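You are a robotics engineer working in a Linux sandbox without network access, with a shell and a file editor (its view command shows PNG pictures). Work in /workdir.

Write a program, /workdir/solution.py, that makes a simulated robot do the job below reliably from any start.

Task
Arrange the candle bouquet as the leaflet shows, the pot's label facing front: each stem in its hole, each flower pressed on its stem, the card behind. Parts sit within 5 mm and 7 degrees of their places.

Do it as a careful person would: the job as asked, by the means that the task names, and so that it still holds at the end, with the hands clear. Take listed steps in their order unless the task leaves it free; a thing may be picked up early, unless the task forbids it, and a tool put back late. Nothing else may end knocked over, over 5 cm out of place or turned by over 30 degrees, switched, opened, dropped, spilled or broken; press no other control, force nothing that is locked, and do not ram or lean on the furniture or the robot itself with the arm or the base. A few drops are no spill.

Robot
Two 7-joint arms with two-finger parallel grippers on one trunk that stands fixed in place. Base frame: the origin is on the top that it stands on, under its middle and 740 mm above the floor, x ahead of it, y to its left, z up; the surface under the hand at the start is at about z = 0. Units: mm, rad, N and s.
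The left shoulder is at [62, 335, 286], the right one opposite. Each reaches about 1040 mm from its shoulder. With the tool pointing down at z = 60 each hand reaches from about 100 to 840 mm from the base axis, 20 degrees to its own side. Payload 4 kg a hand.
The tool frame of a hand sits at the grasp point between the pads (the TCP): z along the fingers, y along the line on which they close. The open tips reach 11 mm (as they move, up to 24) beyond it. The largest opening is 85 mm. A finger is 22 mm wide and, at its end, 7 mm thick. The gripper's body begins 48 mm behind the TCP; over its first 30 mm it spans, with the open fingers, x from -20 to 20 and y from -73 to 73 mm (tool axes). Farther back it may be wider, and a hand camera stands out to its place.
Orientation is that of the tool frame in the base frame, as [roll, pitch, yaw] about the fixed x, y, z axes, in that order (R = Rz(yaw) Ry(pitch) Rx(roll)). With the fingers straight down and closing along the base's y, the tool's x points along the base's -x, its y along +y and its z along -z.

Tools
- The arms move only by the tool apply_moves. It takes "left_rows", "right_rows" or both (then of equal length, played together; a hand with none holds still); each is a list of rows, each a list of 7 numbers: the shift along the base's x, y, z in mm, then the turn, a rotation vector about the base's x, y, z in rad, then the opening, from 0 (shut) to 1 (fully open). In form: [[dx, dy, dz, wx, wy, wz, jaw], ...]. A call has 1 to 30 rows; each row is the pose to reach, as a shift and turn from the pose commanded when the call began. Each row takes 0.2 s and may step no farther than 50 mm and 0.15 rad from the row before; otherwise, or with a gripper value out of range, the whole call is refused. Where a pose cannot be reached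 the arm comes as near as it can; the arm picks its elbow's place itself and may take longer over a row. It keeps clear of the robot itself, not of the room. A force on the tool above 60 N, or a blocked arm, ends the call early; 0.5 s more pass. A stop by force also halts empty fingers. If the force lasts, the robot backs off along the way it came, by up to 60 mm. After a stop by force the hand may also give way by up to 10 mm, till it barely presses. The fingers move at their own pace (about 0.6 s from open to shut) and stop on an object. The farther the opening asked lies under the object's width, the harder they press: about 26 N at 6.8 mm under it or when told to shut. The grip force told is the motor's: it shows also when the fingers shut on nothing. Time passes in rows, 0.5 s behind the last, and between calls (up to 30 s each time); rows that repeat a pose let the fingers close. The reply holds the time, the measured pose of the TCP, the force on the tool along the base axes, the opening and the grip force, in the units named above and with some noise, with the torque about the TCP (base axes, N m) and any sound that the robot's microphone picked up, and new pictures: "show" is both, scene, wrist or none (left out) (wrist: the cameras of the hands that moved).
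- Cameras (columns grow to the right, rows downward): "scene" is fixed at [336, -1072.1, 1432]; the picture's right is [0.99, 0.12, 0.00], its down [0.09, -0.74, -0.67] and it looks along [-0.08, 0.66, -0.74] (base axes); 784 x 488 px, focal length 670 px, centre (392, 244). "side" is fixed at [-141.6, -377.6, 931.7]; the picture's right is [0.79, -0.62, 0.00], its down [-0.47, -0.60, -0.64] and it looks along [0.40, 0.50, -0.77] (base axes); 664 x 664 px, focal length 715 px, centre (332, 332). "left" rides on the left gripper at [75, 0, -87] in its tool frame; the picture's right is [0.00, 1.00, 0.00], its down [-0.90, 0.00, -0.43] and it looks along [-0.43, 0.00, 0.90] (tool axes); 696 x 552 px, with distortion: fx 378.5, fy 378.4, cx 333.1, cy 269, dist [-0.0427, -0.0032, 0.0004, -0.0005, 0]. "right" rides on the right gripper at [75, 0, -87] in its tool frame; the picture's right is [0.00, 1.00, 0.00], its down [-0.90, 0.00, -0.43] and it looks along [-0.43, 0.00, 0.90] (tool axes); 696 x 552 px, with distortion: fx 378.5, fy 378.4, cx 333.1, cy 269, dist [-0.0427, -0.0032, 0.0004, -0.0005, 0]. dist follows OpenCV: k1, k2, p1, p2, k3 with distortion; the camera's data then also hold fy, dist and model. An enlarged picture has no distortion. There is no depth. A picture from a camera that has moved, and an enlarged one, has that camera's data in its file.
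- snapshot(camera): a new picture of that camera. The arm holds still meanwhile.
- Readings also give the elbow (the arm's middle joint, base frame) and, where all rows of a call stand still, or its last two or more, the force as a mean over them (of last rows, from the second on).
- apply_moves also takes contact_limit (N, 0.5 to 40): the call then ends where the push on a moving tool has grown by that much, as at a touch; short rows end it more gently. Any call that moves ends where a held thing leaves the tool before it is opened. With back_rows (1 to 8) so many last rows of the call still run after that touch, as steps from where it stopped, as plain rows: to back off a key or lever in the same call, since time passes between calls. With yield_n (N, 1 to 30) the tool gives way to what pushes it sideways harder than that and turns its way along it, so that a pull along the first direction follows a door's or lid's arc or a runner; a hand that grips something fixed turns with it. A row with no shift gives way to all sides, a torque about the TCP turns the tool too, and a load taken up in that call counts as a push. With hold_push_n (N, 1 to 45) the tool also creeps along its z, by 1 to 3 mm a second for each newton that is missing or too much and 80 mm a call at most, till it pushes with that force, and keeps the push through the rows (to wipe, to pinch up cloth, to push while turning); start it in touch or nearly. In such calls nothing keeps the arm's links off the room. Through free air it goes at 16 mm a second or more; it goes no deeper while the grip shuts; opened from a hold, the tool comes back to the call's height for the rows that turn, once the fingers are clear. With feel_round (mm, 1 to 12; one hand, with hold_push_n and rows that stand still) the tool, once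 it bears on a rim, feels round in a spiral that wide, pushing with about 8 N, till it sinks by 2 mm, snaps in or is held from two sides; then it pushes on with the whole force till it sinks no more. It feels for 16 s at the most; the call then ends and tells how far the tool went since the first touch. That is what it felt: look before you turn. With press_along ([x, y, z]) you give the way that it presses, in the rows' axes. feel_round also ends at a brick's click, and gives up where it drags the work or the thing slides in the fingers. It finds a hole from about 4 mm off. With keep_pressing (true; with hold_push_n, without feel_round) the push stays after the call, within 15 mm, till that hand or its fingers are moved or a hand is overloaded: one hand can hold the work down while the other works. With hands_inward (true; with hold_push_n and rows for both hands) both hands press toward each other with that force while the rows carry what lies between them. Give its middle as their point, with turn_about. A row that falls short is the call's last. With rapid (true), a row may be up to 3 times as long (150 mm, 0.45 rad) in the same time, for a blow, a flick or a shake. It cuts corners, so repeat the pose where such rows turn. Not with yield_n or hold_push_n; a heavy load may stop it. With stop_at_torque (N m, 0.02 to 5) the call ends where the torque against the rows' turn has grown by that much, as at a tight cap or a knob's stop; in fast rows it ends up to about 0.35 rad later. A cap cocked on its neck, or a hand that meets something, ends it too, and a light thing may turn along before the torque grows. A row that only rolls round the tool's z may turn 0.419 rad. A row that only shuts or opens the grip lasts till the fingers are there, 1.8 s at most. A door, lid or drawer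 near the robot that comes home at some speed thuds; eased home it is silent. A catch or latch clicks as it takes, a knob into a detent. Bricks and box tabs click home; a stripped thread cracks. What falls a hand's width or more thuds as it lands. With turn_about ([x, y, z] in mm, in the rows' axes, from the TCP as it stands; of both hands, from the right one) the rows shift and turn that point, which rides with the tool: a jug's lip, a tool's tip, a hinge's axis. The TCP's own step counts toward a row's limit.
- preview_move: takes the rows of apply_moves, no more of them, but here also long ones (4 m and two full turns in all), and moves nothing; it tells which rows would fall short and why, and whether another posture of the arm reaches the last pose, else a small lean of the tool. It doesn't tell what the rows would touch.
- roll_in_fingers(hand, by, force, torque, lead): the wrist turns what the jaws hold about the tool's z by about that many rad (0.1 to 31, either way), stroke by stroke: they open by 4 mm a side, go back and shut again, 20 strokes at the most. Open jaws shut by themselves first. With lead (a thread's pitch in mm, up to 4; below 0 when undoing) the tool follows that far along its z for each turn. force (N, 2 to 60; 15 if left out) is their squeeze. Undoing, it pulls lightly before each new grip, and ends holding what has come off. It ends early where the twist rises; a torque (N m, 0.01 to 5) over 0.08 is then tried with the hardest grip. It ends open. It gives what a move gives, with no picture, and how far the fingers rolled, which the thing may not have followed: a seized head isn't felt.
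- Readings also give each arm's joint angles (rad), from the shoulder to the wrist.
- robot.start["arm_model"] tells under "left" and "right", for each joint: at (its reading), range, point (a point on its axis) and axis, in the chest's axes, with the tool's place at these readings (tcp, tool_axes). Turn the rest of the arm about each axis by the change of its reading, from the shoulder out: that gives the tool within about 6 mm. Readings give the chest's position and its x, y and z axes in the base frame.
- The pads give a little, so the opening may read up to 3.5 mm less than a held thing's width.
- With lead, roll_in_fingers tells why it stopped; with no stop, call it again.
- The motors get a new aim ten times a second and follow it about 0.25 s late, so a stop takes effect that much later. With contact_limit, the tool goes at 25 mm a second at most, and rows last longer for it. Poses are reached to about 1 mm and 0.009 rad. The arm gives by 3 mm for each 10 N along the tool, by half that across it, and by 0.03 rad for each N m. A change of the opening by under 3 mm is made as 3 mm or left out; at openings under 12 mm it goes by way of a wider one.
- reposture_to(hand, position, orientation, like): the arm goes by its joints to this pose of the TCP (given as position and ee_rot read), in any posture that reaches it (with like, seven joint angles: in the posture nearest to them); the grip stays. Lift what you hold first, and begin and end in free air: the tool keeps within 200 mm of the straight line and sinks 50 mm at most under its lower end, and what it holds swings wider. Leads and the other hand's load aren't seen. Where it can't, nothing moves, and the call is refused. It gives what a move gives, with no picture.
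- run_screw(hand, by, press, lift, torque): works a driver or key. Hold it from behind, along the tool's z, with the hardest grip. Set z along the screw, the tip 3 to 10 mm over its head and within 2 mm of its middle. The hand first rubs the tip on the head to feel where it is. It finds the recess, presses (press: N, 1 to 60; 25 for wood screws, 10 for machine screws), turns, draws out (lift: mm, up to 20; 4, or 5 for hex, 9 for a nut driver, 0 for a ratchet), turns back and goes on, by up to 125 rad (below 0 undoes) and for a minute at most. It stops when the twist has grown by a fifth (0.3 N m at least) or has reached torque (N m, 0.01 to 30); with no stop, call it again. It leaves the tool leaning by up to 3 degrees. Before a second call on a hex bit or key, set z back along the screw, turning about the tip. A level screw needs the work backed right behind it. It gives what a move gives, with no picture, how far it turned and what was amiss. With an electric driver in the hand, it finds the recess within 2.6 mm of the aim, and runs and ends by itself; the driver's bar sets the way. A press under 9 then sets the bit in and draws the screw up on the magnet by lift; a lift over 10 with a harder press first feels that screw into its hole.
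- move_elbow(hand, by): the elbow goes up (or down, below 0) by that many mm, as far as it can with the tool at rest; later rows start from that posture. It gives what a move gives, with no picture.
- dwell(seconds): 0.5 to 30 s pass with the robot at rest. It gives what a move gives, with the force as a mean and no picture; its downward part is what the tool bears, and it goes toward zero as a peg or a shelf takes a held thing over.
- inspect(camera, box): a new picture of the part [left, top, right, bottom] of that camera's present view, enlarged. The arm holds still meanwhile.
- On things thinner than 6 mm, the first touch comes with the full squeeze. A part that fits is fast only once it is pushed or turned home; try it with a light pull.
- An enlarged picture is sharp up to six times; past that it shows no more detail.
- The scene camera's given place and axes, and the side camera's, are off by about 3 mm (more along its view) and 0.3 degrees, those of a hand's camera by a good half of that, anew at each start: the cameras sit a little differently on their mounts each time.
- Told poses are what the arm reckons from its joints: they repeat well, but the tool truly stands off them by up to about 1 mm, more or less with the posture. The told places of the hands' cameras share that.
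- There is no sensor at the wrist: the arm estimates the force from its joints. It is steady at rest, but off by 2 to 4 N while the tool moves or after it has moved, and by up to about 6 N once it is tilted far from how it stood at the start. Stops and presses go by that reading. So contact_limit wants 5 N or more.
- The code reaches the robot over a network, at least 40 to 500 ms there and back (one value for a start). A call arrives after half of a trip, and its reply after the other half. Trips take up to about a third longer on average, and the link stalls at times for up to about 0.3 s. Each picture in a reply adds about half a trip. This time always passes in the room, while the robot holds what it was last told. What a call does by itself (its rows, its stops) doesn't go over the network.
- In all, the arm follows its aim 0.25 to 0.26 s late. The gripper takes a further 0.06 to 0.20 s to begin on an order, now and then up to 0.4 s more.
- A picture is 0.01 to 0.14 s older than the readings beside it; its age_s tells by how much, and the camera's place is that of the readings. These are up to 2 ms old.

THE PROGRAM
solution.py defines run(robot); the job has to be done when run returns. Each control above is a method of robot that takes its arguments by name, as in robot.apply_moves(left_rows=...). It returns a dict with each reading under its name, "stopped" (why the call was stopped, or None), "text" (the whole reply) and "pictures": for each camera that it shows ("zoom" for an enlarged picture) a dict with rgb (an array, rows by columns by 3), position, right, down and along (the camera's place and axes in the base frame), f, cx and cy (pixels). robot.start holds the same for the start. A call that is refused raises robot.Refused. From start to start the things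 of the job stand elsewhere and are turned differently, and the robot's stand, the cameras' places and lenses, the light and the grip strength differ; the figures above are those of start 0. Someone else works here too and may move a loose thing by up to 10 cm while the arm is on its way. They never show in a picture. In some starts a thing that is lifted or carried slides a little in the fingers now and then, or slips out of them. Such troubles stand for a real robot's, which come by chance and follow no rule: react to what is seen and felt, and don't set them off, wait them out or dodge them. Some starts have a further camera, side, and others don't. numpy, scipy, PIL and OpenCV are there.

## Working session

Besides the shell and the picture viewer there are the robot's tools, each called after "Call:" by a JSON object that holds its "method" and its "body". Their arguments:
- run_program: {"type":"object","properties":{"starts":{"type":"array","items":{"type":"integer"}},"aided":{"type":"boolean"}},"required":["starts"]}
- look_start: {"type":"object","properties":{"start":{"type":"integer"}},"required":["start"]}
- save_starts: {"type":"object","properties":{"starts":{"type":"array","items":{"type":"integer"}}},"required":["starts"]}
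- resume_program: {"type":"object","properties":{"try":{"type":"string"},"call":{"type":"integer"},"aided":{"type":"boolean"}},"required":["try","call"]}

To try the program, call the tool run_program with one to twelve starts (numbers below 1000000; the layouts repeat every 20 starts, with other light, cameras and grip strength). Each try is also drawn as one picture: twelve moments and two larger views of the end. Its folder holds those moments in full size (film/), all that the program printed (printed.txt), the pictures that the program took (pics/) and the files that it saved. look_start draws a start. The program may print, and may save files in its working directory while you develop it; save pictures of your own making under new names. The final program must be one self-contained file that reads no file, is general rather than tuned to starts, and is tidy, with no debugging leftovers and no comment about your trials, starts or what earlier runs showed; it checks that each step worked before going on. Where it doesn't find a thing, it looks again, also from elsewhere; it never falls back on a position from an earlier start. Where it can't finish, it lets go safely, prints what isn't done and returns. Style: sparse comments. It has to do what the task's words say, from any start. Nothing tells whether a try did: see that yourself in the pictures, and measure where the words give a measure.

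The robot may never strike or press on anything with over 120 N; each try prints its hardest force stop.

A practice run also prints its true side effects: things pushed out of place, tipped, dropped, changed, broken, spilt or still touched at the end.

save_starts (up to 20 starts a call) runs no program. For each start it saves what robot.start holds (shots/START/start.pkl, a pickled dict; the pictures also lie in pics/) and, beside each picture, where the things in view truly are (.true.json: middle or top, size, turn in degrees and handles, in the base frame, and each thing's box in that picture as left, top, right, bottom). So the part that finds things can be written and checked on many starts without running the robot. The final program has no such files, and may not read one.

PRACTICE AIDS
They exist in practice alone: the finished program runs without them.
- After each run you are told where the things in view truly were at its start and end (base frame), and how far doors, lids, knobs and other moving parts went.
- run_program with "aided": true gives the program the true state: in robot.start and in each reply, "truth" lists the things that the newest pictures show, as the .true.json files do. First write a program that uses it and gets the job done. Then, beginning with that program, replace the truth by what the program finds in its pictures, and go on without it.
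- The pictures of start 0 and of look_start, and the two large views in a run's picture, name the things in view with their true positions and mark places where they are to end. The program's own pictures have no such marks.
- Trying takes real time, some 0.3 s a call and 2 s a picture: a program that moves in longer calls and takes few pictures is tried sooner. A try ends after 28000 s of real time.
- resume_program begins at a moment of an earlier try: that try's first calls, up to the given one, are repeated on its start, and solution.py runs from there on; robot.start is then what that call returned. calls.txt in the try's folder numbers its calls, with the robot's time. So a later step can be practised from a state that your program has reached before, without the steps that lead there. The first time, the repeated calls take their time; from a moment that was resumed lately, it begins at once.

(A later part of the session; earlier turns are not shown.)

```bash
cd /workdir; mkdir -p dev; cat > dev/ov.py <<'E'
import pickle,json,numpy as np
from PIL import Image
for s in range(20):
    st=pickle.load(open(f'shots/{s}/start.pkl','rb'))
    import glob
    T={}
    th=[]
    for f in glob.glob(f'shots/{s}/pics/*.true.json'):
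        for t in json.load(open(f))['things']:
            k=(t['name'],tuple(t['centre']))
            T[k]=t
    print('==',s,list(st['pictures']),st['left_position'],st['right_position'],st['chest position'], st['pictures']['scene']['position'])
    for k in sorted(T): 
        t=T[k]; print('   ',t['name'],t['centre'],t['size'],t['yaw'],t['tilt'],t['foot_top_z'], {a:b for a,b in t.items() if a not in('name','centre','size','yaw','tilt','foot_top_z','box')})
for part in range(4):
    ims=[Image.fromarray(pickle.load(open(f'shots/{s}/start.pkl','rb'))['pictures']['scene']['rgb']) for s in range(part*6,min(20,part*6+6))]
    W=Image.new('RGB',(1600,1600))
    for i,im in enumerate(ims): W.paste(im,((i%2)*800,(i//2)*530))
    W.save(f'dev/scene{part}.png')
E
python3 dev/ov.py
```

```text
== 0 ['scene', 'right', 'left', 'side'] [490.7, 431.6, 342.8] [367.3, -82.8, 358.8] [0.0, 0.0, 285.8] [  336.  -1072.1  1432. ]
    bouquet leaflet [585.0, 30.0, 133.0] [420.0, 193.0, 265.0] -90.0 0 [0.0, 265.0] {}
    card pick [317.0, 329.0, 98.0] [56.0, 8.0, 169.0] -90.0 2 [12.0, 183.0] {}
    flower pot [315.0, 30.0, 44.0] [156.0, 156.0, 62.0] -90.0 0 [13.0, 75.0] {}
    long stem [438.0, 220.0, 78.0] [7.0, 7.0, 130.0] -90.0 2 [13.0, 143.0] {}
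    medium stem [339.0, 221.0, 63.0] [7.0, 7.0, 100.0] -90.0 2 [13.0, 113.0] {}
    medium stem [389.0, 221.0, 63.0] [7.0, 7.0, 100.0] -90.0 2 [13.0, 113.0] {}
    pale work board [315.0, 30.0, 19.0] [760.0, 320.0, 38.0] -90.0 0 [0.0, 38.0] {}
    short stem [190.0, 220.0, 48.0] [7.0, 7.0, 70.0] -90.0 0 [13.0, 83.0] {}
    short stem [240.0, 220.0, 48.0] [7.0, 7.0, 70.0] -90.0 0 [13.0, 83.0] {}
    short stem [290.0, 220.0, 48.0] [7.0, 7.0, 70.0] -90.0 0 [13.0, 83.0] {}
    wax daisy [220.0, -270.0, 45.0] [44.0, 44.0, 42.0] -90.0 0 [24.0, 66.0] {}
    wax daisy [315.0, -175.0, 45.0] [44.0, 44.0, 42.0] -90.0 0 [24.0, 66.0] {}
    wax rose [315.0, -270.0, 49.0] [43.0, 43.0, 49.0] -90.0 0 [24.0, 73.0] {}
    wax rose [410.0, -175.0, 49.0] [43.0, 43.0, 49.0] -90.0 0 [24.0, 73.0] {}
    wax tulip [220.0, -175.0, 51.0] [35.0, 35.0, 54.0] -90.0 0 [24.0, 78.0] {}
    wax tulip [410.0, -270.0, 51.0] [35.0, 35.0, 54.0] -90.0 0 [24.0, 78.0] {}
== 1 ['scene', 'right', 'left', 'side'] [358.8, 113.6, 379.8] [416.8, -193.3, 312.1] [-0.0, 0.1, 285.8] [ 106.9 -811.   643.5]
    bouquet leaflet [585.0, -102.0, 133.0] [420.0, 193.0, 265.0] -90.0 0 [0.0, 265.0] {}
    card pick [317.0, 229.0, 98.0] [56.0, 8.0, 169.0] -90.0 2 [12.0, 183.0] {}
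    flower pot [315.0, -70.0, 44.0] [156.0, 156.0, 62.0] -90.0 0 [13.0, 75.0] {}
    long stem [438.0, 120.0, 78.0] [7.0, 7.0, 130.0] -90.0 2 [13.0, 143.0] {}
    medium stem [339.0, 121.0, 63.0] [7.0, 7.0, 100.0] -90.0 2 [13.0, 113.0] {}
    medium stem [389.0, 121.0, 63.0] [7.0, 7.0, 100.0] -90.0 2 [13.0, 113.0] {}
    pale work board [315.0, -70.0, 19.0] [760.0, 320.0, 38.0] -90.0 0 [0.0, 38.0] {}
    short stem [190.0, 120.0, 48.0] [7.0, 7.0, 70.0] -90.0 0 [13.0, 83.0] {}
    short stem [240.0, 120.0, 48.0] [7.0, 7.0, 70.0] -90.0 0 [13.0, 83.0] {}
    short stem [290.0, 120.0, 48.0] [7.0, 7.0, 70.0] -90.0 0 [13.0, 83.0] {}
    wax daisy [220.0, -370.0, 45.0] [44.0, 44.0, 42.0] -90.0 0 [24.0, 66.0] {}
    wax daisy [315.0, -275.0, 45.0] [44.0, 44.0, 42.0] -90.0 0 [24.0, 66.0] {}
    wax rose [315.0, -370.0, 49.0] [43.0, 43.0, 49.0] -90.0 0 [24.0, 73.0] {}
    wax rose [410.0, -275.0, 49.0] [43.0, 43.0, 49.0] -90.0 0 [24.0, 73.0] {}
    wax tulip [220.0, -275.0, 51.0] [35.0, 35.0, 54.0] -90.0 0 [24.0, 78.0] {}
    wax tulip [410.0, -370.0, 51.0] [35.0, 35.0, 54.0] -90.0 0 [24.0, 78.0] {}
== 2 ['scene', 'right', 'left', 'side'] [388.5, 245.7, 370.9] [370.3, -65.3, 392.3] [-0.0, -0.1, 285.7] [302.  760.9 686.9]
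    bouquet leaflet [635.0, 30.0, 133.0] [420.0, 193.0, 265.0] -90.0 0 [0.0, 265.0] {}
    card pick [367.0, 328.0, 98.0] [56.0, 8.0, 169.0] -90.0 2 [12.0, 183.0] {}
    flower pot [365.0, 30.0, 44.0] [156.0, 156.0, 62.0] -90.0 0 [13.0, 75.0] {}
    long stem [488.0, 220.0, 78.0] [7.0, 7.0, 130.0] -90.0 2 [13.0, 143.0] {}
    medium stem [389.0, 221.0, 63.0] [7.0, 7.0, 100.0] -90.0 2 [13.0, 113.0] {}
    medium stem [439.0, 221.0, 63.0] [7.0, 7.0, 100.0] -90.0 2 [13.0, 113.0] {}
    pale work board [365.0, 30.0, 19.0] [760.0, 320.0, 38.0] -90.0 0 [0.0, 38.0] {}
    short stem [240.0, 220.0, 48.0] [7.0, 7.0, 70.0] -90.0 0 [13.0, 83.0] {}
    short stem [290.0, 220.0, 48.0] [7.0, 7.0, 70.0] -90.0 0 [13.0, 83.0] {}
    short stem [340.0, 220.0, 48.0] [7.0, 7.0, 70.0] -90.0 0 [13.0, 83.0] {}
    wax daisy [270.0, -270.0, 45.0] [44.0, 44.0, 42.0] -90.0 0 [24.0, 66.0] {}
    wax daisy [365.0, -175.0, 45.0] [44.0, 44.0, 42.0] -90.0 0 [24.0, 66.0] {}
    wax rose [365.0, -270.0, 49.0] [43.0, 43.0, 49.0] -90.0 0 [24.0, 73.0] {}
    wax rose [460.0, -175.0, 49.0] [43.0, 43.0, 49.0] -90.0 0 [24.0, 73.0] {}
    wax tulip [270.0, -175.0, 51.0] [35.0, 35.0, 54.0] -90.0 0 [24.0, 78.0] {}
    wax tulip [460.0, -270.0, 51.0] [35.0, 35.0, 54.0] -90.0 0 [24.0, 78.0] {}
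== 3 ['scene', 'right', 'left', 'side'] [320.3, 197.1, 413.8] [347.2, -144.4, 399.2] [-0.0, 0.0, 285.9] [150.3 689.7 709.6]
    bouquet leaflet [592.0, -14.0, 133.0] [420.0, 193.0, 265.0] -90.0 0 [0.0, 265.0] {}
    card pick [317.0, 279.0, 98.0] [56.0, 8.0, 169.0] -90.0 2 [12.0, 183.0] {}
    flower pot [315.0, -20.0, 44.0] [156.0, 156.0, 62.0] -90.0 0 [13.0, 75.0] {}
    long stem [438.0, 170.0, 78.0] [7.0, 7.0, 130.0] -90.0 2 [13.0, 143.0] {}
    medium stem [339.0, 171.0, 63.0] [7.0, 7.0, 100.0] -90.0 2 [13.0, 113.0] {}
    medium stem [389.0, 171.0, 63.0] [7.0, 7.0, 100.0] -90.0 2 [13.0, 113.0] {}
    pale work board [315.0, -20.0, 19.0] [760.0, 320.0, 38.0] -90.0 0 [0.0, 38.0] {}
    short stem [190.0, 170.0, 48.0] [7.0, 7.0, 70.0] -90.0 0 [13.0, 83.0] {}
    short stem [240.0, 170.0, 48.0] [7.0, 7.0, 70.0] -90.0 0 [13.0, 83.0] {}
    short stem [290.0, 170.0, 48.0] [7.0, 7.0, 70.0] -90.0 0 [13.0, 83.0] {}
    wax daisy [220.0, -320.0, 45.0] [44.0, 44.0, 42.0] -90.0 0 [24.0, 66.0] {}
    wax daisy [315.0, -225.0, 45.0] [44.0, 44.0, 42.0] -90.0 0 [24.0, 66.0] {}
    wax rose [315.0, -320.0, 49.0] [43.0, 43.0, 49.0] -90.0 0 [24.0, 73.0] {}
    wax rose [410.0, -225.0, 49.0] [43.0, 43.0, 49.0] -90.0 0 [24.0, 73.0] {}
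    wax tulip [220.0, -225.0, 51.0] [35.0, 35.0, 54.0] -90.0 0 [24.0, 78.0] {}
    wax tulip [410.0, -320.0, 51.0] [35.0, 35.0, 54.0] -90.0 0 [24.0, 78.0] {}
== 4 ['scene', 'right', 'left', 'side'] [362.5, 99.8, 368.7] [465.7, -280.8, 309.5] [-0.1, -0.0, 285.9] [565.7 375.3 885.7]
    bouquet leaflet [587.0, -65.0, 133.0] [420.0, 193.0, 265.0] -90.0 0 [0.0, 265.0] {}
    card pick [317.0, 228.0, 98.0] [56.0, 8.0, 169.0] -90.0 2 [12.0, 183.0] {}
    flower pot [315.0, -70.0, 44.0] [156.0, 156.0, 62.0] -90.0 0 [13.0, 75.0] {}
    long stem [438.0, 120.0, 78.0] [7.0, 7.0, 130.0] -90.0 2 [13.0, 143.0] {}
    medium stem [339.0, 121.0, 63.0] [7.0, 7.0, 100.0] -90.0 2 [13.0, 113.0] {}
    medium stem [389.0, 121.0, 63.0] [7.0, 7.0, 100.0] -90.0 2 [13.0, 113.0] {}
    pale work board [315.0, -70.0, 19.0] [760.0, 320.0, 38.0] -90.0 0 [0.0, 38.0] {}
    short stem [190.0, 120.0, 48.0] [7.0, 7.0, 70.0] -90.0 0 [13.0, 83.0] {}
    short stem [240.0, 120.0, 48.0] [7.0, 7.0, 70.0] -90.0 0 [13.0, 83.0] {}
    short stem [290.0, 120.0, 48.0] [7.0, 7.0, 70.0] -90.0 0 [13.0, 83.0] {}
    wax daisy [220.0, -370.0, 45.0] [44.0, 44.0, 42.0] -90.0 0 [24.0, 66.0] {}
    wax daisy [315.0, -275.0, 45.0] [44.0, 44.0, 42.0] -90.0 0 [24.0, 66.0] {}
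    wax rose [315.0, -370.0, 49.0] [43.0, 43.0, 49.0] -90.0 0 [24.0, 73.0] {}
    wax rose [410.0, -275.0, 49.0] [43.0, 43.0, 49.0] -90.0 0 [24.0, 73.0] {}
    wax tulip [220.0, -275.0, 51.0] [35.0, 35.0, 54.0] -90.0 0 [24.0, 78.0] {}
    wax tulip [410.0, -370.0, 51.0] [35.0, 35.0, 54.0] -90.0 0 [24.0, 78.0] {}
== 5 ['scene', 'right', 'left', 'side'] [421.1, 185.1, 343.5] [421.9, -183.0, 314.6] [-0.1, 0.1, 285.7] [-46.5 363.8 898.6]
    bouquet leaflet [639.0, -98.0, 133.0] [420.0, 193.0, 265.0] -90.0 0 [0.0, 265.0] {}
    card pick [367.0, 228.0, 98.0] [56.0, 8.0, 169.0] -90.0 2 [12.0, 183.0] {}
    flower pot [365.0, -70.0, 44.0] [156.0, 156.0, 62.0] -90.0 0 [13.0, 75.0] {}
    long stem [488.0, 120.0, 78.0] [7.0, 7.0, 130.0] -90.0 2 [13.0, 143.0] {}
    medium stem [389.0, 121.0, 63.0] [7.0, 7.0, 100.0] -90.0 2 [13.0, 113.0] {}
    medium stem [439.0, 121.0, 63.0] [7.0, 7.0, 100.0] -90.0 2 [13.0, 113.0] {}
    pale work board [365.0, -70.0, 19.0] [760.0, 320.0, 38.0] -90.0 0 [0.0, 38.0] {}
    short stem [240.0, 120.0, 48.0] [7.0, 7.0, 70.0] -90.0 0 [13.0, 83.0] {}
    short stem [290.0, 120.0, 48.0] [7.0, 7.0, 70.0] -90.0 0 [13.0, 83.0] {}
    short stem [340.0, 120.0, 48.0] [7.0, 7.0, 70.0] -90.0 0 [13.0, 83.0] {}
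    wax daisy [270.0, -370.0, 45.0] [44.0, 44.0, 42.0] -90.0 0 [24.0, 66.0] {}
    wax daisy [365.0, -275.0, 45.0] [44.0, 44.0, 42.0] -90.0 0 [24.0, 66.0] {}
    wax rose [365.0, -370.0, 49.0] [43.0, 43.0, 49.0] -90.0 0 [24.0, 73.0] {}
    wax rose [460.0, -275.0, 49.0] [43.0, 43.0, 49.0] -90.0 0 [24.0, 73.0] {}
    wax tulip [270.0, -275.0, 51.0] [35.0, 35.0, 54.0] -90.0 0 [24.0, 78.0] {}
    wax tulip [460.0, -370.0, 51.0] [35.0, 35.0, 54.0] -90.0 0 [24.0, 78.0] {}
== 6 ['scene', 'right', 'left', 'side'] [445.6, 113.8, 319.6] [341.7, -157.5, 396.7] [0.0, -0.0, 285.8] [-153.7  420.8  823.3]
    bouquet leaflet [589.0, -53.0, 133.0] [420.0, 193.0, 265.0] -91.0 0 [0.0, 265.0] {}
    card pick [317.0, 228.0, 98.0] [56.0, 8.0, 169.0] -90.0 2 [12.0, 183.0] {}
    flower pot [315.0, -70.0, 44.0] [156.0, 156.0, 62.0] -90.0 0 [13.0, 75.0] {}
    long stem [438.0, 120.0, 78.0] [7.0, 7.0, 130.0] -90.0 2 [13.0, 143.0] {}
    medium stem [339.0, 121.0, 63.0] [7.0, 7.0, 100.0] -90.0 2 [13.0, 113.0] {}
    medium stem [389.0, 121.0, 63.0] [7.0, 7.0, 100.0] -90.0 2 [13.0, 113.0] {}
    pale work board [315.0, -70.0, 19.0] [760.0, 320.0, 38.0] -90.0 0 [0.0, 38.0] {}
    short stem [190.0, 120.0, 48.0] [7.0, 7.0, 70.0] -90.0 0 [13.0, 83.0] {}
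    short stem [240.0, 120.0, 48.0] [7.0, 7.0, 70.0] -90.0 0 [13.0, 83.0] {}
    short stem [290.0, 120.0, 48.0] [7.0, 7.0, 70.0] -90.0 0 [13.0, 83.0] {}
    wax daisy [220.0, -370.0, 45.0] [44.0, 44.0, 42.0] -90.0 0 [24.0, 66.0] {}
    wax daisy [315.0, -275.0, 45.0] [44.0, 44.0, 42.0] -90.0 0 [24.0, 66.0] {}
    wax rose [315.0, -370.0, 49.0] [43.0, 43.0, 49.0] -90.0 0 [24.0, 73.0] {}
    wax rose [410.0, -275.0, 49.0] [43.0, 43.0, 49.0] -90.0 0 [24.0, 73.0] {}
    wax tulip [220.0, -275.0, 51.0] [35.0, 35.0, 54.0] -90.0 0 [24.0, 78.0] {}
    wax tulip [410.0, -370.0, 51.0] [35.0, 35.0, 54.0] -90.0 0 [24.0, 78.0] {}
== 7 ['scene', 'right', 'left', 'side'] [470.9, 271.0, 367.4] [349.4, -139.6, 382.0] [0.0, -0.1, 286.0] [  52.7 -727.2  659.6]
    bouquet leaflet [635.0, -20.0, 133.0] [420.0, 193.0, 265.0] -90.0 0 [0.0, 265.0] {}
    card pick [367.0, 278.0, 98.0] [56.0, 8.0, 169.0] -90.0 2 [12.0, 183.0] {}
    flower pot [365.0, -20.0, 44.0] [156.0, 156.0, 62.0] -90.0 0 [13.0, 75.0] {}
    long stem [488.0, 170.0, 78.0] [7.0, 7.0, 130.0] -90.0 2 [13.0, 143.0] {}
    medium stem [389.0, 171.0, 63.0] [7.0, 7.0, 100.0] -90.0 2 [13.0, 113.0] {}
    medium stem [439.0, 171.0, 63.0] [7.0, 7.0, 100.0] -90.0 2 [13.0, 113.0] {}
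    pale work board [365.0, -20.0, 19.0] [760.0, 320.0, 38.0] -90.0 0 [0.0, 38.0] {}
    short stem [240.0, 170.0, 48.0] [7.0, 7.0, 70.0] -90.0 0 [13.0, 83.0] {}
    short stem [290.0, 170.0, 48.0] [7.0, 7.0, 70.0] -90.0 0 [13.0, 83.0] {}
    short stem [340.0, 170.0, 48.0] [7.0, 7.0, 70.0] -90.0 0 [13.0, 83.0] {}
    wax daisy [270.0, -320.0, 45.0] [44.0, 44.0, 42.0] -90.0 0 [24.0, 66.0] {}
    wax daisy [365.0, -225.0, 45.0] [44.0, 44.0, 42.0] -90.0 0 [24.0, 66.0] {}
    wax rose [365.0, -320.0, 49.0] [43.0, 43.0, 49.0] -90.0 0 [24.0, 73.0] {}
    wax rose [460.0, -225.0, 49.0] [43.0, 43.0, 49.0] -90.0 0 [24.0, 73.0] {}
    wax tulip [270.0, -225.0, 51.0] [35.0, 35.0, 54.0] -90.0 0 [24.0, 78.0] {}
    wax tulip [460.0, -320.0, 51.0] [35.0, 35.0, 54.0] -90.0 0 [24.0, 78.0] {}
== 8 ['scene', 'right', 'left', 'side'] [455.0, 64.9, 400.2] [356.8, -289.8, 380.1] [0.1, -0.1, 285.9] [  -57.  -1157.5   839.3]
    bouquet leaflet [635.0, -170.0, 133.0] [420.0, 193.0, 265.0] -90.0 0 [0.0, 265.0] {}
    card pick [367.0, 128.0, 98.0] [56.0, 8.0, 169.0] -90.0 2 [12.0, 183.0] {}
    flower pot [365.0, -170.0, 44.0] [156.0, 156.0, 62.0] -90.0 0 [13.0, 75.0] {}
    long stem [488.0, 20.0, 78.0] [7.0, 7.0, 130.0] -90.0 2 [13.0, 143.0] {}
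    medium stem [389.0, 21.0, 63.0] [7.0, 7.0, 100.0] -90.0 2 [13.0, 113.0] {}
    medium stem [439.0, 21.0, 63.0] [7.0, 7.0, 100.0] -90.0 2 [13.0, 113.0] {}
    pale work board [365.0, -170.0, 19.0] [760.0, 320.0, 38.0] -90.0 0 [0.0, 38.0] {}
    short stem [240.0, 20.0, 48.0] [7.0, 7.0, 70.0] -90.0 0 [13.0, 83.0] {}
    short stem [290.0, 20.0, 48.0] [7.0, 7.0, 70.0] -90.0 0 [13.0, 83.0] {}
    short stem [340.0, 20.0, 48.0] [7.0, 7.0, 70.0] -90.0 0 [13.0, 83.0] {}
    wax daisy [270.0, -470.0, 45.0] [44.0, 44.0, 42.0] -90.0 0 [24.0, 66.0] {}
    wax daisy [365.0, -375.0, 45.0] [44.0, 44.0, 42.0] -90.0 0 [24.0, 66.0] {}
    wax rose [365.0, -470.0, 49.0] [43.0, 43.0, 49.0] -90.0 0 [24.0, 73.0] {}
    wax rose [460.0, -375.0, 49.0] [43.0, 43.0, 49.0] -90.0 0 [24.0, 73.0] {}
    wax tulip [270.0, -375.0, 51.0] [35.0, 35.0, 54.0] -90.0 0 [24.0, 78.0] {}
    wax tulip [460.0, -470.0, 51.0] [35.0, 35.0, 54.0] -90.0 0 [24.0, 78.0] {}
== 9 ['scene', 'right', 'left', 'side'] [369.8, 72.8, 335.9] [464.3, -282.9, 363.6] [-0.1, 0.1, 285.7] [-138.3  296.7  890. ]
    bouquet leaflet [585.0, -120.0, 133.0] [420.0, 193.0, 265.0] -90.0 0 [0.0, 265.0] {}
    card pick [317.0, 178.0, 98.0] [56.0, 8.0, 169.0] -90.0 2 [12.0, 183.0] {}
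    flower pot [315.0, -120.0, 44.0] [156.0, 156.0, 62.0] -90.0 0 [13.0, 75.0] {}
    long stem [438.0, 70.0, 78.0] [7.0, 7.0, 130.0] -90.0 2 [13.0, 143.0] {}
    medium stem [339.0, 71.0, 63.0] [7.0, 7.0, 100.0] -90.0 2 [13.0, 113.0] {}
    medium stem [389.0, 71.0, 63.0] [7.0, 7.0, 100.0] -90.0 2 [13.0, 113.0] {}
    pale work board [315.0, -120.0, 19.0] [760.0, 320.0, 38.0] -90.0 0 [0.0, 38.0] {}
    short stem [190.0, 70.0, 48.0] [7.0, 7.0, 70.0] -90.0 0 [13.0, 83.0] {}
    short stem [240.0, 70.0, 48.0] [7.0, 7.0, 70.0] -90.0 0 [13.0, 83.0] {}
    short stem [290.0, 70.0, 48.0] [7.0, 7.0, 70.0] -90.0 0 [13.0, 83.0] {}
    wax daisy [220.0, -420.0, 45.0] [44.0, 44.0, 42.0] -90.0 0 [24.0, 66.0] {}
    wax daisy [315.0, -325.0, 45.0] [44.0, 44.0, 42.0] -90.0 0 [24.0, 66.0] {}
    wax rose [315.0, -420.0, 49.0] [43.0, 43.0, 49.0] -90.0 0 [24.0, 73.0] {}
    wax rose [410.0, -325.0, 49.0] [43.0, 43.0, 49.0] -90.0 0 [24.0, 73.0] {}
    wax tulip [220.0, -325.0, 51.0] [35.0, 35.0, 54.0] -90.0 0 [24.0, 78.0] {}
    wax tulip [410.0, -420.0, 51.0] [35.0, 35.0, 54.0] -90.0 0 [24.0, 78.0] {}
== 10 ['scene', 'right', 'left', 'side'] [358.8, 113.8, 413.8] [348.5, -142.5, 393.2] [-0.1, 0.1, 285.9] [ 476.7 -910.3 1061.6]
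    bouquet leaflet [585.0, -70.0, 133.0] [420.0, 193.0, 265.0] -90.0 0 [0.0, 265.0] {}
    card pick [317.0, 228.0, 98.0] [56.0, 8.0, 169.0] -90.0 2 [12.0, 183.0] {}
    flower pot [315.0, -70.0, 44.0] [156.0, 156.0, 62.0] -90.0 0 [13.0, 75.0] {}
    long stem [438.0, 120.0, 78.0] [7.0, 7.0, 130.0] -90.0 2 [13.0, 143.0] {}
    medium stem [339.0, 121.0, 63.0] [7.0, 7.0, 100.0] -90.0 2 [13.0, 113.0] {}
    medium stem [389.0, 121.0, 63.0] [7.0, 7.0, 100.0] -90.0 2 [13.0, 113.0] {}
    pale work board [315.0, -70.0, 19.0] [760.0, 320.0, 38.0] -90.0 0 [0.0, 38.0] {}
    short stem [190.0, 120.0, 48.0] [7.0, 7.0, 70.0] -90.0 0 [13.0, 83.0] {}
    short stem [240.0, 120.0, 48.0] [7.0, 7.0, 70.0] -90.0 0 [13.0, 83.0] {}
    short stem [290.0, 120.0, 48.0] [7.0, 7.0, 70.0] -90.0 0 [13.0, 83.0] {}
    wax daisy [220.0, -370.0, 45.0] [44.0, 44.0, 42.0] -90.0 0 [24.0, 66.0] {}
    wax daisy [315.0, -275.0, 45.0] [44.0, 44.0, 42.0] -90.0 0 [24.0, 66.0] {}
    wax rose [315.0, -370.0, 49.0] [43.0, 43.0, 49.0] -90.0 0 [24.0, 73.0] {}
    wax rose [410.0, -275.0, 49.0] [43.0, 43.0, 49.0] -90.0 0 [24.0, 73.0] {}
    wax tulip [220.0, -275.0, 51.0] [35.0, 35.0, 54.0] -90.0 0 [24.0, 78.0] {}
    wax tulip [410.0, -370.0, 51.0] [35.0, 35.0, 54.0] -90.0 0 [24.0, 78.0] {}
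== 11 ['scene', 'right', 'left', 'side'] [324.0, 191.0, 394.5] [418.6, -189.9, 375.9] [0.2, 0.2, 285.8] [ 550.8  674.5 1185.2]
    bouquet leaflet [635.0, -20.0, 133.0] [420.0, 193.0, 265.0] -90.0 0 [0.0, 265.0] {}
    card pick [367.0, 278.0, 98.0] [56.0, 8.0, 169.0] -90.0 2 [12.0, 183.0] {}
    flower pot [365.0, -20.0, 44.0] [156.0, 156.0, 62.0] -90.0 0 [13.0, 75.0] {}
    long stem [488.0, 170.0, 78.0] [7.0, 7.0, 130.0] -90.0 2 [13.0, 143.0] {}
    medium stem [389.0, 171.0, 63.0] [7.0, 7.0, 100.0] -90.0 2 [13.0, 113.0] {}
    medium stem [439.0, 171.0, 63.0] [7.0, 7.0, 100.0] -90.0 2 [13.0, 113.0] {}
    pale work board [365.0, -20.0, 19.0] [760.0, 320.0, 38.0] -90.0 0 [0.0, 38.0] {}
    short stem [240.0, 170.0, 48.0] [7.0, 7.0, 70.0] -90.0 0 [13.0, 83.0] {}
    short stem [290.0, 170.0, 48.0] [7.0, 7.0, 70.0] -90.0 0 [13.0, 83.0] {}
    short stem [340.0, 170.0, 48.0] [7.0, 7.0, 70.0] -90.0 0 [13.0, 83.0] {}
    wax daisy [270.0, -320.0, 45.0] [44.0, 44.0, 42.0] -90.0 0 [24.0, 66.0] {}
    wax daisy [365.0, -225.0, 45.0] [44.0, 44.0, 42.0] -90.0 0 [24.0, 66.0] {}
    wax rose [365.0, -320.0, 49.0] [43.0, 43.0, 49.0] -90.0 0 [24.0, 73.0] {}
    wax rose [460.0, -225.0, 49.0] [43.0, 43.0, 49.0] -90.0 0 [24.0, 73.0] {}
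    wax tulip [270.0, -225.0, 51.0] [35.0, 35.0, 54.0] -90.0 0 [24.0, 78.0] {}
    wax tulip [460.0, -320.0, 51.0] [35.0, 35.0, 54.0] -90.0 0 [24.0, 78.0] {}
== 12 ['scene', 'right', 'left', 'side'] [541.9, 34.6, 285.9] [349.6, -298.5, 413.3] [0.0, -0.1, 285.8] [ 46.7 331.4 888.6]
    bouquet leaflet [635.0, -170.0, 133.0] [420.0, 193.0, 265.0] -90.0 0 [0.0, 265.0] {}
    card pick [367.0, 129.0, 98.0] [56.0, 8.0, 169.0] -90.0 2 [12.0, 183.0] {}
    flower pot [365.0, -170.0, 44.0] [156.0, 156.0, 62.0] -90.0 0 [13.0, 75.0] {}
    long stem [488.0, 20.0, 78.0] [7.0, 7.0, 130.0] -90.0 2 [13.0, 143.0] {}
    medium stem [389.0, 21.0, 63.0] [7.0, 7.0, 100.0] -90.0 2 [13.0, 113.0] {}
    medium stem [439.0, 21.0, 63.0] [7.0, 7.0, 100.0] -90.0 2 [13.0, 113.0] {}
    pale work board [365.0, -170.0, 19.0] [760.0, 320.0, 38.0] -90.0 0 [0.0, 38.0] {}
    short stem [240.0, 20.0, 48.0] [7.0, 7.0, 70.0] -90.0 0 [13.0, 83.0] {}
    short stem [290.0, 20.0, 48.0] [7.0, 7.0, 70.0] -90.0 0 [13.0, 83.0] {}
    short stem [340.0, 20.0, 48.0] [7.0, 7.0, 70.0] -90.0 0 [13.0, 83.0] {}
    wax daisy [270.0, -470.0, 45.0] [44.0, 44.0, 42.0] -90.0 0 [24.0, 66.0] {}
    wax daisy [365.0, -375.0, 45.0] [44.0, 44.0, 42.0] -90.0 0 [24.0, 66.0] {}
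    wax rose [365.0, -470.0, 49.0] [43.0, 43.0, 49.0] -90.0 0 [24.0, 73.0] {}
    wax rose [460.0, -375.0, 49.0] [43.0, 43.0, 49.0] -90.0 0 [24.0, 73.0] {}
    wax tulip [270.0, -375.0, 51.0] [35.0, 35.0, 54.0] -90.0 0 [24.0, 78.0] {}
    wax tulip [460.0, -470.0, 51.0] [35.0, 35.0, 54.0] -90.0 0 [24.0, 78.0] {}
== 13 ['scene', 'right', 'left', 'side'] [538.0, 76.0, 346.6] [345.4, -303.4, 358.6] [-0.1, 0.1, 285.8] [-61.3 252.9 925.1]
    bouquet leaflet [585.0, -120.0, 133.0] [420.0, 193.0, 265.0] -90.0 0 [0.0, 265.0] {}
    card pick [317.0, 179.0, 98.0] [56.0, 8.0, 169.0] -90.0 2 [12.0, 183.0] {}
    flower pot [315.0, -120.0, 44.0] [156.0, 156.0, 62.0] -90.0 0 [13.0, 75.0] {}
    long stem [438.0, 70.0, 78.0] [7.0, 7.0, 130.0] -90.0 2 [13.0, 143.0] {}
    medium stem [339.0, 71.0, 63.0] [7.0, 7.0, 100.0] -90.0 2 [13.0, 113.0] {}
    medium stem [389.0, 71.0, 63.0] [7.0, 7.0, 100.0] -90.0 2 [13.0, 113.0] {}
    pale work board [315.0, -120.0, 19.0] [760.0, 320.0, 38.0] -90.0 0 [0.0, 38.0] {}
    short stem [190.0, 70.0, 48.0] [7.0, 7.0, 70.0] -90.0 0 [13.0, 83.0] {}
    short stem [240.0, 70.0, 48.0] [7.0, 7.0, 70.0] -90.0 0 [13.0, 83.0] {}
    short stem [290.0, 70.0, 48.0] [7.0, 7.0, 70.0] -90.0 0 [13.0, 83.0] {}
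    wax daisy [220.0, -420.0, 45.0] [44.0, 44.0, 42.0] -90.0 0 [24.0, 66.0] {}
    wax daisy [315.0, -325.0, 45.0] [44.0, 44.0, 42.0] -90.0 0 [24.0, 66.0] {}
    wax rose [315.0, -420.0, 49.0] [43.0, 43.0, 49.0] -90.0 0 [24.0, 73.0] {}
    wax rose [410.0, -325.0, 49.0] [43.0, 43.0, 49.0] -90.0 0 [24.0, 73.0] {}
    wax tulip [220.0, -325.0, 51.0] [35.0, 35.0, 54.0] -90.0 0 [24.0, 78.0] {}
    wax tulip [410.0, -420.0, 51.0] [35.0, 35.0, 54.0] -90.0 0 [24.0, 78.0] {}
== 14 ['scene', 'right', 'left', 'side'] [364.2, 94.2, 349.5] [414.9, -196.2, 331.7] [-0.0, 0.1, 285.8] [-455.2 -981.7 1366.3]
    bouquet leaflet [585.0, -70.0, 133.0] [420.0, 193.0, 265.0] -90.0 0 [0.0, 265.0] {}
    card pick [317.0, 228.0, 98.0] [56.0, 8.0, 169.0] -90.0 2 [12.0, 183.0] {}
    flower pot [315.0, -70.0, 44.0] [156.0, 156.0, 62.0] -90.0 0 [13.0, 75.0] {}
    long stem [438.0, 120.0, 78.0] [7.0, 7.0, 130.0] -90.0 2 [13.0, 143.0] {}
    medium stem [339.0, 121.0, 63.0] [7.0, 7.0, 100.0] -90.0 2 [13.0, 113.0] {}
    medium stem [389.0, 121.0, 63.0] [7.0, 7.0, 100.0] -90.0 2 [13.0, 113.0] {}
    pale work board [315.0, -70.0, 19.0] [760.0, 320.0, 38.0] -90.0 0 [0.0, 38.0] {}
    short stem [190.0, 120.0, 48.0] [7.0, 7.0, 70.0] -90.0 0 [13.0, 83.0] {}
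    short stem [240.0, 120.0, 48.0] [7.0, 7.0, 70.0] -90.0 0 [13.0, 83.0] {}
    short stem [290.0, 120.0, 48.0] [7.0, 7.0, 70.0] -90.0 0 [13.0, 83.0] {}
    wax daisy [220.0, -370.0, 45.0] [44.0, 44.0, 42.0] -90.0 0 [24.0, 66.0] {}
    wax daisy [315.0, -275.0, 45.0] [44.0, 44.0, 42.0] -90.0 0 [24.0, 66.0] {}
    wax rose [315.0, -370.0, 49.0] [43.0, 43.0, 49.0] -90.0 0 [24.0, 73.0] {}
    wax rose [410.0, -275.0, 49.0] [43.0, 43.0, 49.0] -90.0 0 [24.0, 73.0] {}
    wax tulip [220.0, -275.0, 51.0] [35.0, 35.0, 54.0] -90.0 0 [24.0, 78.0] {}
    wax tulip [410.0, -370.0, 51.0] [35.0, 35.0, 54.0] -90.0 0 [24.0, 78.0] {}
== 15 ['scene', 'right', 'left', 'side'] [350.5, 137.3, 400.3] [459.6, -289.5, 355.6] [-0.0, -0.1, 285.7] [ -988.5 -1393.2  1332.3]
    bouquet leaflet [585.0, -70.0, 133.0] [420.0, 193.0, 265.0] -90.0 0 [0.0, 265.0] {}
    card pick [317.0, 228.0, 98.0] [56.0, 8.0, 169.0] -90.0 2 [12.0, 183.0] {}
    flower pot [315.0, -70.0, 44.0] [156.0, 156.0, 62.0] -90.0 0 [13.0, 75.0] {}
    long stem [438.0, 120.0, 78.0] [7.0, 7.0, 130.0] -90.0 2 [13.0, 143.0] {}
    medium stem [339.0, 121.0, 63.0] [7.0, 7.0, 100.0] -90.0 2 [13.0, 113.0] {}
    medium stem [389.0, 121.0, 63.0] [7.0, 7.0, 100.0] -90.0 2 [13.0, 113.0] {}
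    pale work board [315.0, -70.0, 19.0] [760.0, 320.0, 38.0] -90.0 0 [0.0, 38.0] {}
    short stem [190.0, 120.0, 48.0] [7.0, 7.0, 70.0] -90.0 0 [13.0, 83.0] {}
    short stem [240.0, 120.0, 48.0] [7.0, 7.0, 70.0] -90.0 0 [13.0, 83.0] {}
    short stem [290.0, 120.0, 48.0] [7.0, 7.0, 70.0] -90.0 0 [13.0, 83.0] {}
    wax daisy [220.0, -370.0, 45.0] [44.0, 44.0, 42.0] -90.0 0 [24.0, 66.0] {}
    wax daisy [315.0, -275.0, 45.0] [44.0, 44.0, 42.0] -90.0 0 [24.0, 66.0] {}
    wax rose [315.0, -370.0, 49.0] [43.0, 43.0, 49.0] -90.0 0 [24.0, 73.0] {}
    wax rose [410.0, -275.0, 49.0] [43.0, 43.0, 49.0] -90.0 0 [24.0, 73.0] {}
    wax tulip [220.0, -275.0, 51.0] [35.0, 35.0, 54.0] -90.0 0 [24.0, 78.0] {}
    wax tulip [410.0, -370.0, 51.0] [35.0, 35.0, 54.0] -90.0 0 [24.0, 78.0] {}
== 16 ['scene', 'right', 'left', 'side'] [427.1, 170.4, 345.5] [483.4, -248.1, 322.9] [0.2, 0.1, 285.9] [ 379.1 -805.7  642.9]
    bouquet leaflet [585.0, -70.0, 133.0] [420.0, 193.0, 265.0] -90.0 0 [0.0, 265.0] {}
    card pick [317.0, 228.0, 98.0] [56.0, 8.0, 169.0] -90.0 2 [12.0, 183.0] {}
    flower pot [315.0, -70.0, 44.0] [156.0, 156.0, 62.0] -90.0 0 [13.0, 75.0] {}
    long stem [438.0, 120.0, 78.0] [7.0, 7.0, 130.0] -90.0 2 [13.0, 143.0] {}
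    medium stem [339.0, 121.0, 63.0] [7.0, 7.0, 100.0] -90.0 2 [13.0, 113.0] {}
    medium stem [389.0, 121.0, 63.0] [7.0, 7.0, 100.0] -90.0 2 [13.0, 113.0] {}
    pale work board [315.0, -70.0, 19.0] [760.0, 320.0, 38.0] -90.0 0 [0.0, 38.0] {}
    short stem [190.0, 120.0, 48.0] [7.0, 7.0, 70.0] -90.0 0 [13.0, 83.0] {}
    short stem [240.0, 120.0, 48.0] [7.0, 7.0, 70.0] -90.0 0 [13.0, 83.0] {}
    short stem [290.0, 120.0, 48.0] [7.0, 7.0, 70.0] -90.0 0 [13.0, 83.0] {}
    wax daisy [220.0, -370.0, 45.0] [44.0, 44.0, 42.0] -90.0 0 [24.0, 66.0] {}
    wax daisy [315.0, -275.0, 45.0] [44.0, 44.0, 42.0] -90.0 0 [24.0, 66.0] {}
    wax rose [315.0, -370.0, 49.0] [43.0, 43.0, 49.0] -90.0 0 [24.0, 73.0] {}
    wax rose [410.0, -275.0, 49.0] [43.0, 43.0, 49.0] -90.0 0 [24.0, 73.0] {}
    wax tulip [220.0, -275.0, 51.0] [35.0, 35.0, 54.0] -90.0 0 [24.0, 78.0] {}
    wax tulip [410.0, -370.0, 51.0] [35.0, 35.0, 54.0] -90.0 0 [24.0, 78.0] {}
== 17 ['scene', 'right', 'left', 'side'] [365.2, 89.9, 382.4] [345.1, -149.3, 398.7] [0.1, -0.1, 285.9] [-171.7  397.2  834.7]
    bouquet leaflet [585.0, -70.0, 133.0] [420.0, 193.0, 265.0] -90.0 0 [0.0, 265.0] {}
    card pick [317.0, 229.0, 98.0] [56.0, 8.0, 169.0] -90.0 2 [12.0, 183.0] {}
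    flower pot [315.0, -70.0, 44.0] [156.0, 156.0, 62.0] -90.0 0 [13.0, 75.0] {}
    long stem [438.0, 120.0, 78.0] [7.0, 7.0, 130.0] -90.0 2 [13.0, 143.0] {}
    medium stem [339.0, 121.0, 63.0] [7.0, 7.0, 100.0] -90.0 2 [13.0, 113.0] {}
    medium stem [389.0, 121.0, 63.0] [7.0, 7.0, 100.0] -90.0 2 [13.0, 113.0] {}
    pale work board [315.0, -70.0, 19.0] [760.0, 320.0, 38.0] -90.0 0 [0.0, 38.0] {}
    short stem [190.0, 120.0, 48.0] [7.0, 7.0, 70.0] -90.0 0 [13.0, 83.0] {}
    short stem [240.0, 120.0, 48.0] [7.0, 7.0, 70.0] -90.0 0 [13.0, 83.0] {}
    short stem [290.0, 120.0, 48.0] [7.0, 7.0, 70.0] -90.0 0 [13.0, 83.0] {}
    wax daisy [220.0, -370.0, 45.0] [44.0, 44.0, 42.0] -90.0 0 [24.0, 66.0] {}
    wax daisy [315.0, -275.0, 45.0] [44.0, 44.0, 42.0] -90.0 0 [24.0, 66.0] {}
    wax rose [315.0, -370.0, 49.0] [43.0, 43.0, 49.0] -90.0 0 [24.0, 73.0] {}
    wax rose [410.0, -275.0, 49.0] [43.0, 43.0, 49.0] -90.0 0 [24.0, 73.0] {}
    wax tulip [220.0, -275.0, 51.0] [35.0, 35.0, 54.0] -90.0 0 [24.0, 78.0] {}
    wax tulip [410.0, -370.0, 51.0] [35.0, 35.0, 54.0] -90.0 0 [24.0, 78.0] {}
== 18 ['scene', 'right', 'left', 'side'] [445.1, 115.9, 318.0] [402.2, -222.6, 384.8] [0.1, -0.1, 285.8] [-150.9  411.4  836.9]
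    bouquet leaflet [585.0, -70.0, 133.0] [420.0, 193.0, 265.0] -90.0 0 [0.0, 265.0] {}
    card pick [317.0, 228.0, 98.0] [56.0, 8.0, 169.0] -90.0 2 [12.0, 183.0] {}
    flower pot [315.0, -70.0, 44.0] [156.0, 156.0, 62.0] -90.0 0 [13.0, 75.0] {}
    long stem [438.0, 120.0, 78.0] [7.0, 7.0, 130.0] -90.0 2 [13.0, 143.0] {}
    medium stem [339.0, 121.0, 63.0] [7.0, 7.0, 100.0] -90.0 2 [13.0, 113.0] {}
    medium stem [389.0, 121.0, 63.0] [7.0, 7.0, 100.0] -90.0 2 [13.0, 113.0] {}
    pale work board [315.0, -70.0, 19.0] [760.0, 320.0, 38.0] -90.0 0 [0.0, 38.0] {}
    short stem [190.0, 120.0, 48.0] [7.0, 7.0, 70.0] -90.0 0 [13.0, 83.0] {}
    short stem [240.0, 120.0, 48.0] [7.0, 7.0, 70.0] -90.0 0 [13.0, 83.0] {}
    short stem [290.0, 120.0, 48.0] [7.0, 7.0, 70.0] -90.0 0 [13.0, 83.0] {}
    wax daisy [220.0, -370.0, 45.0] [44.0, 44.0, 42.0] -90.0 0 [24.0, 66.0] {}
    wax daisy [315.0, -275.0, 45.0] [44.0, 44.0, 42.0] -90.0 0 [24.0, 66.0] {}
    wax rose [315.0, -370.0, 49.0] [43.0, 43.0, 49.0] -90.0 0 [24.0, 73.0] {}
    wax rose [410.0, -275.0, 49.0] [43.0, 43.0, 49.0] -90.0 0 [24.0, 73.0] {}
    wax tulip [220.0, -275.0, 51.0] [35.0, 35.0, 54.0] -90.0 0 [24.0, 78.0] {}
    wax tulip [410.0, -370.0, 51.0] [35.0, 35.0, 54.0] -90.0 0 [24.0, 78.0] {}
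== 19 ['scene', 'right', 'left', 'side'] [366.0, 87.8, 391.8] [467.2, -277.7, 337.1] [-0.0, -0.1, 285.6] [411.4 636.9 688. ]
    bouquet leaflet [585.0, -70.0, 133.0] [420.0, 193.0, 265.0] -90.0 0 [0.0, 265.0] {}
    card pick [317.0, 228.0, 98.0] [56.0, 8.0, 169.0] -90.0 2 [12.0, 183.0] {}
    flower pot [315.0, -70.0, 44.0] [156.0, 156.0, 62.0] -90.0 0 [13.0, 75.0] {}
    long stem [438.0, 120.0, 78.0] [7.0, 7.0, 130.0] -90.0 2 [13.0, 143.0] {}
    medium stem [339.0, 121.0, 63.0] [7.0, 7.0, 100.0] -90.0 2 [13.0, 113.0] {}
    medium stem [389.0, 121.0, 63.0] [7.0, 7.0, 100.0] -90.0 2 [13.0, 113.0] {}
    pale work board [315.0, -70.0, 19.0] [760.0, 320.0, 38.0] -90.0 0 [0.0, 38.0] {}
    short stem [190.0, 120.0, 48.0] [7.0, 7.0, 70.0] -90.0 0 [13.0, 83.0] {}
    short stem [240.0, 120.0, 48.0] [7.0, 7.0, 70.0] -90.0 0 [13.0, 83.0] {}
    short stem [290.0, 120.0, 48.0] [7.0, 7.0, 70.0] -90.0 0 [13.0, 83.0] {}
    wax daisy [220.0, -370.0, 45.0] [44.0, 44.0, 42.0] -90.0 0 [24.0, 66.0] {}
    wax daisy [315.0, -275.0, 45.0] [44.0, 44.0, 42.0] -90.0 0 [24.0, 66.0] {}
    wax rose [315.0, -370.0, 49.0] [43.0, 43.0, 49.0] -90.0 0 [24.0, 73.0] {}
    wax rose [410.0, -275.0, 49.0] [43.0, 43.0, 49.0] -90.0 0 [24.0, 73.0] {}
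    wax tulip [220.0, -275.0, 51.0] [35.0, 35.0, 54.0] -90.0 0 [24.0, 78.0] {}
    wax tulip [410.0, -370.0, 51.0] [35.0, 35.0, 54.0] -90.0 0 [24.0, 78.0] {}
```

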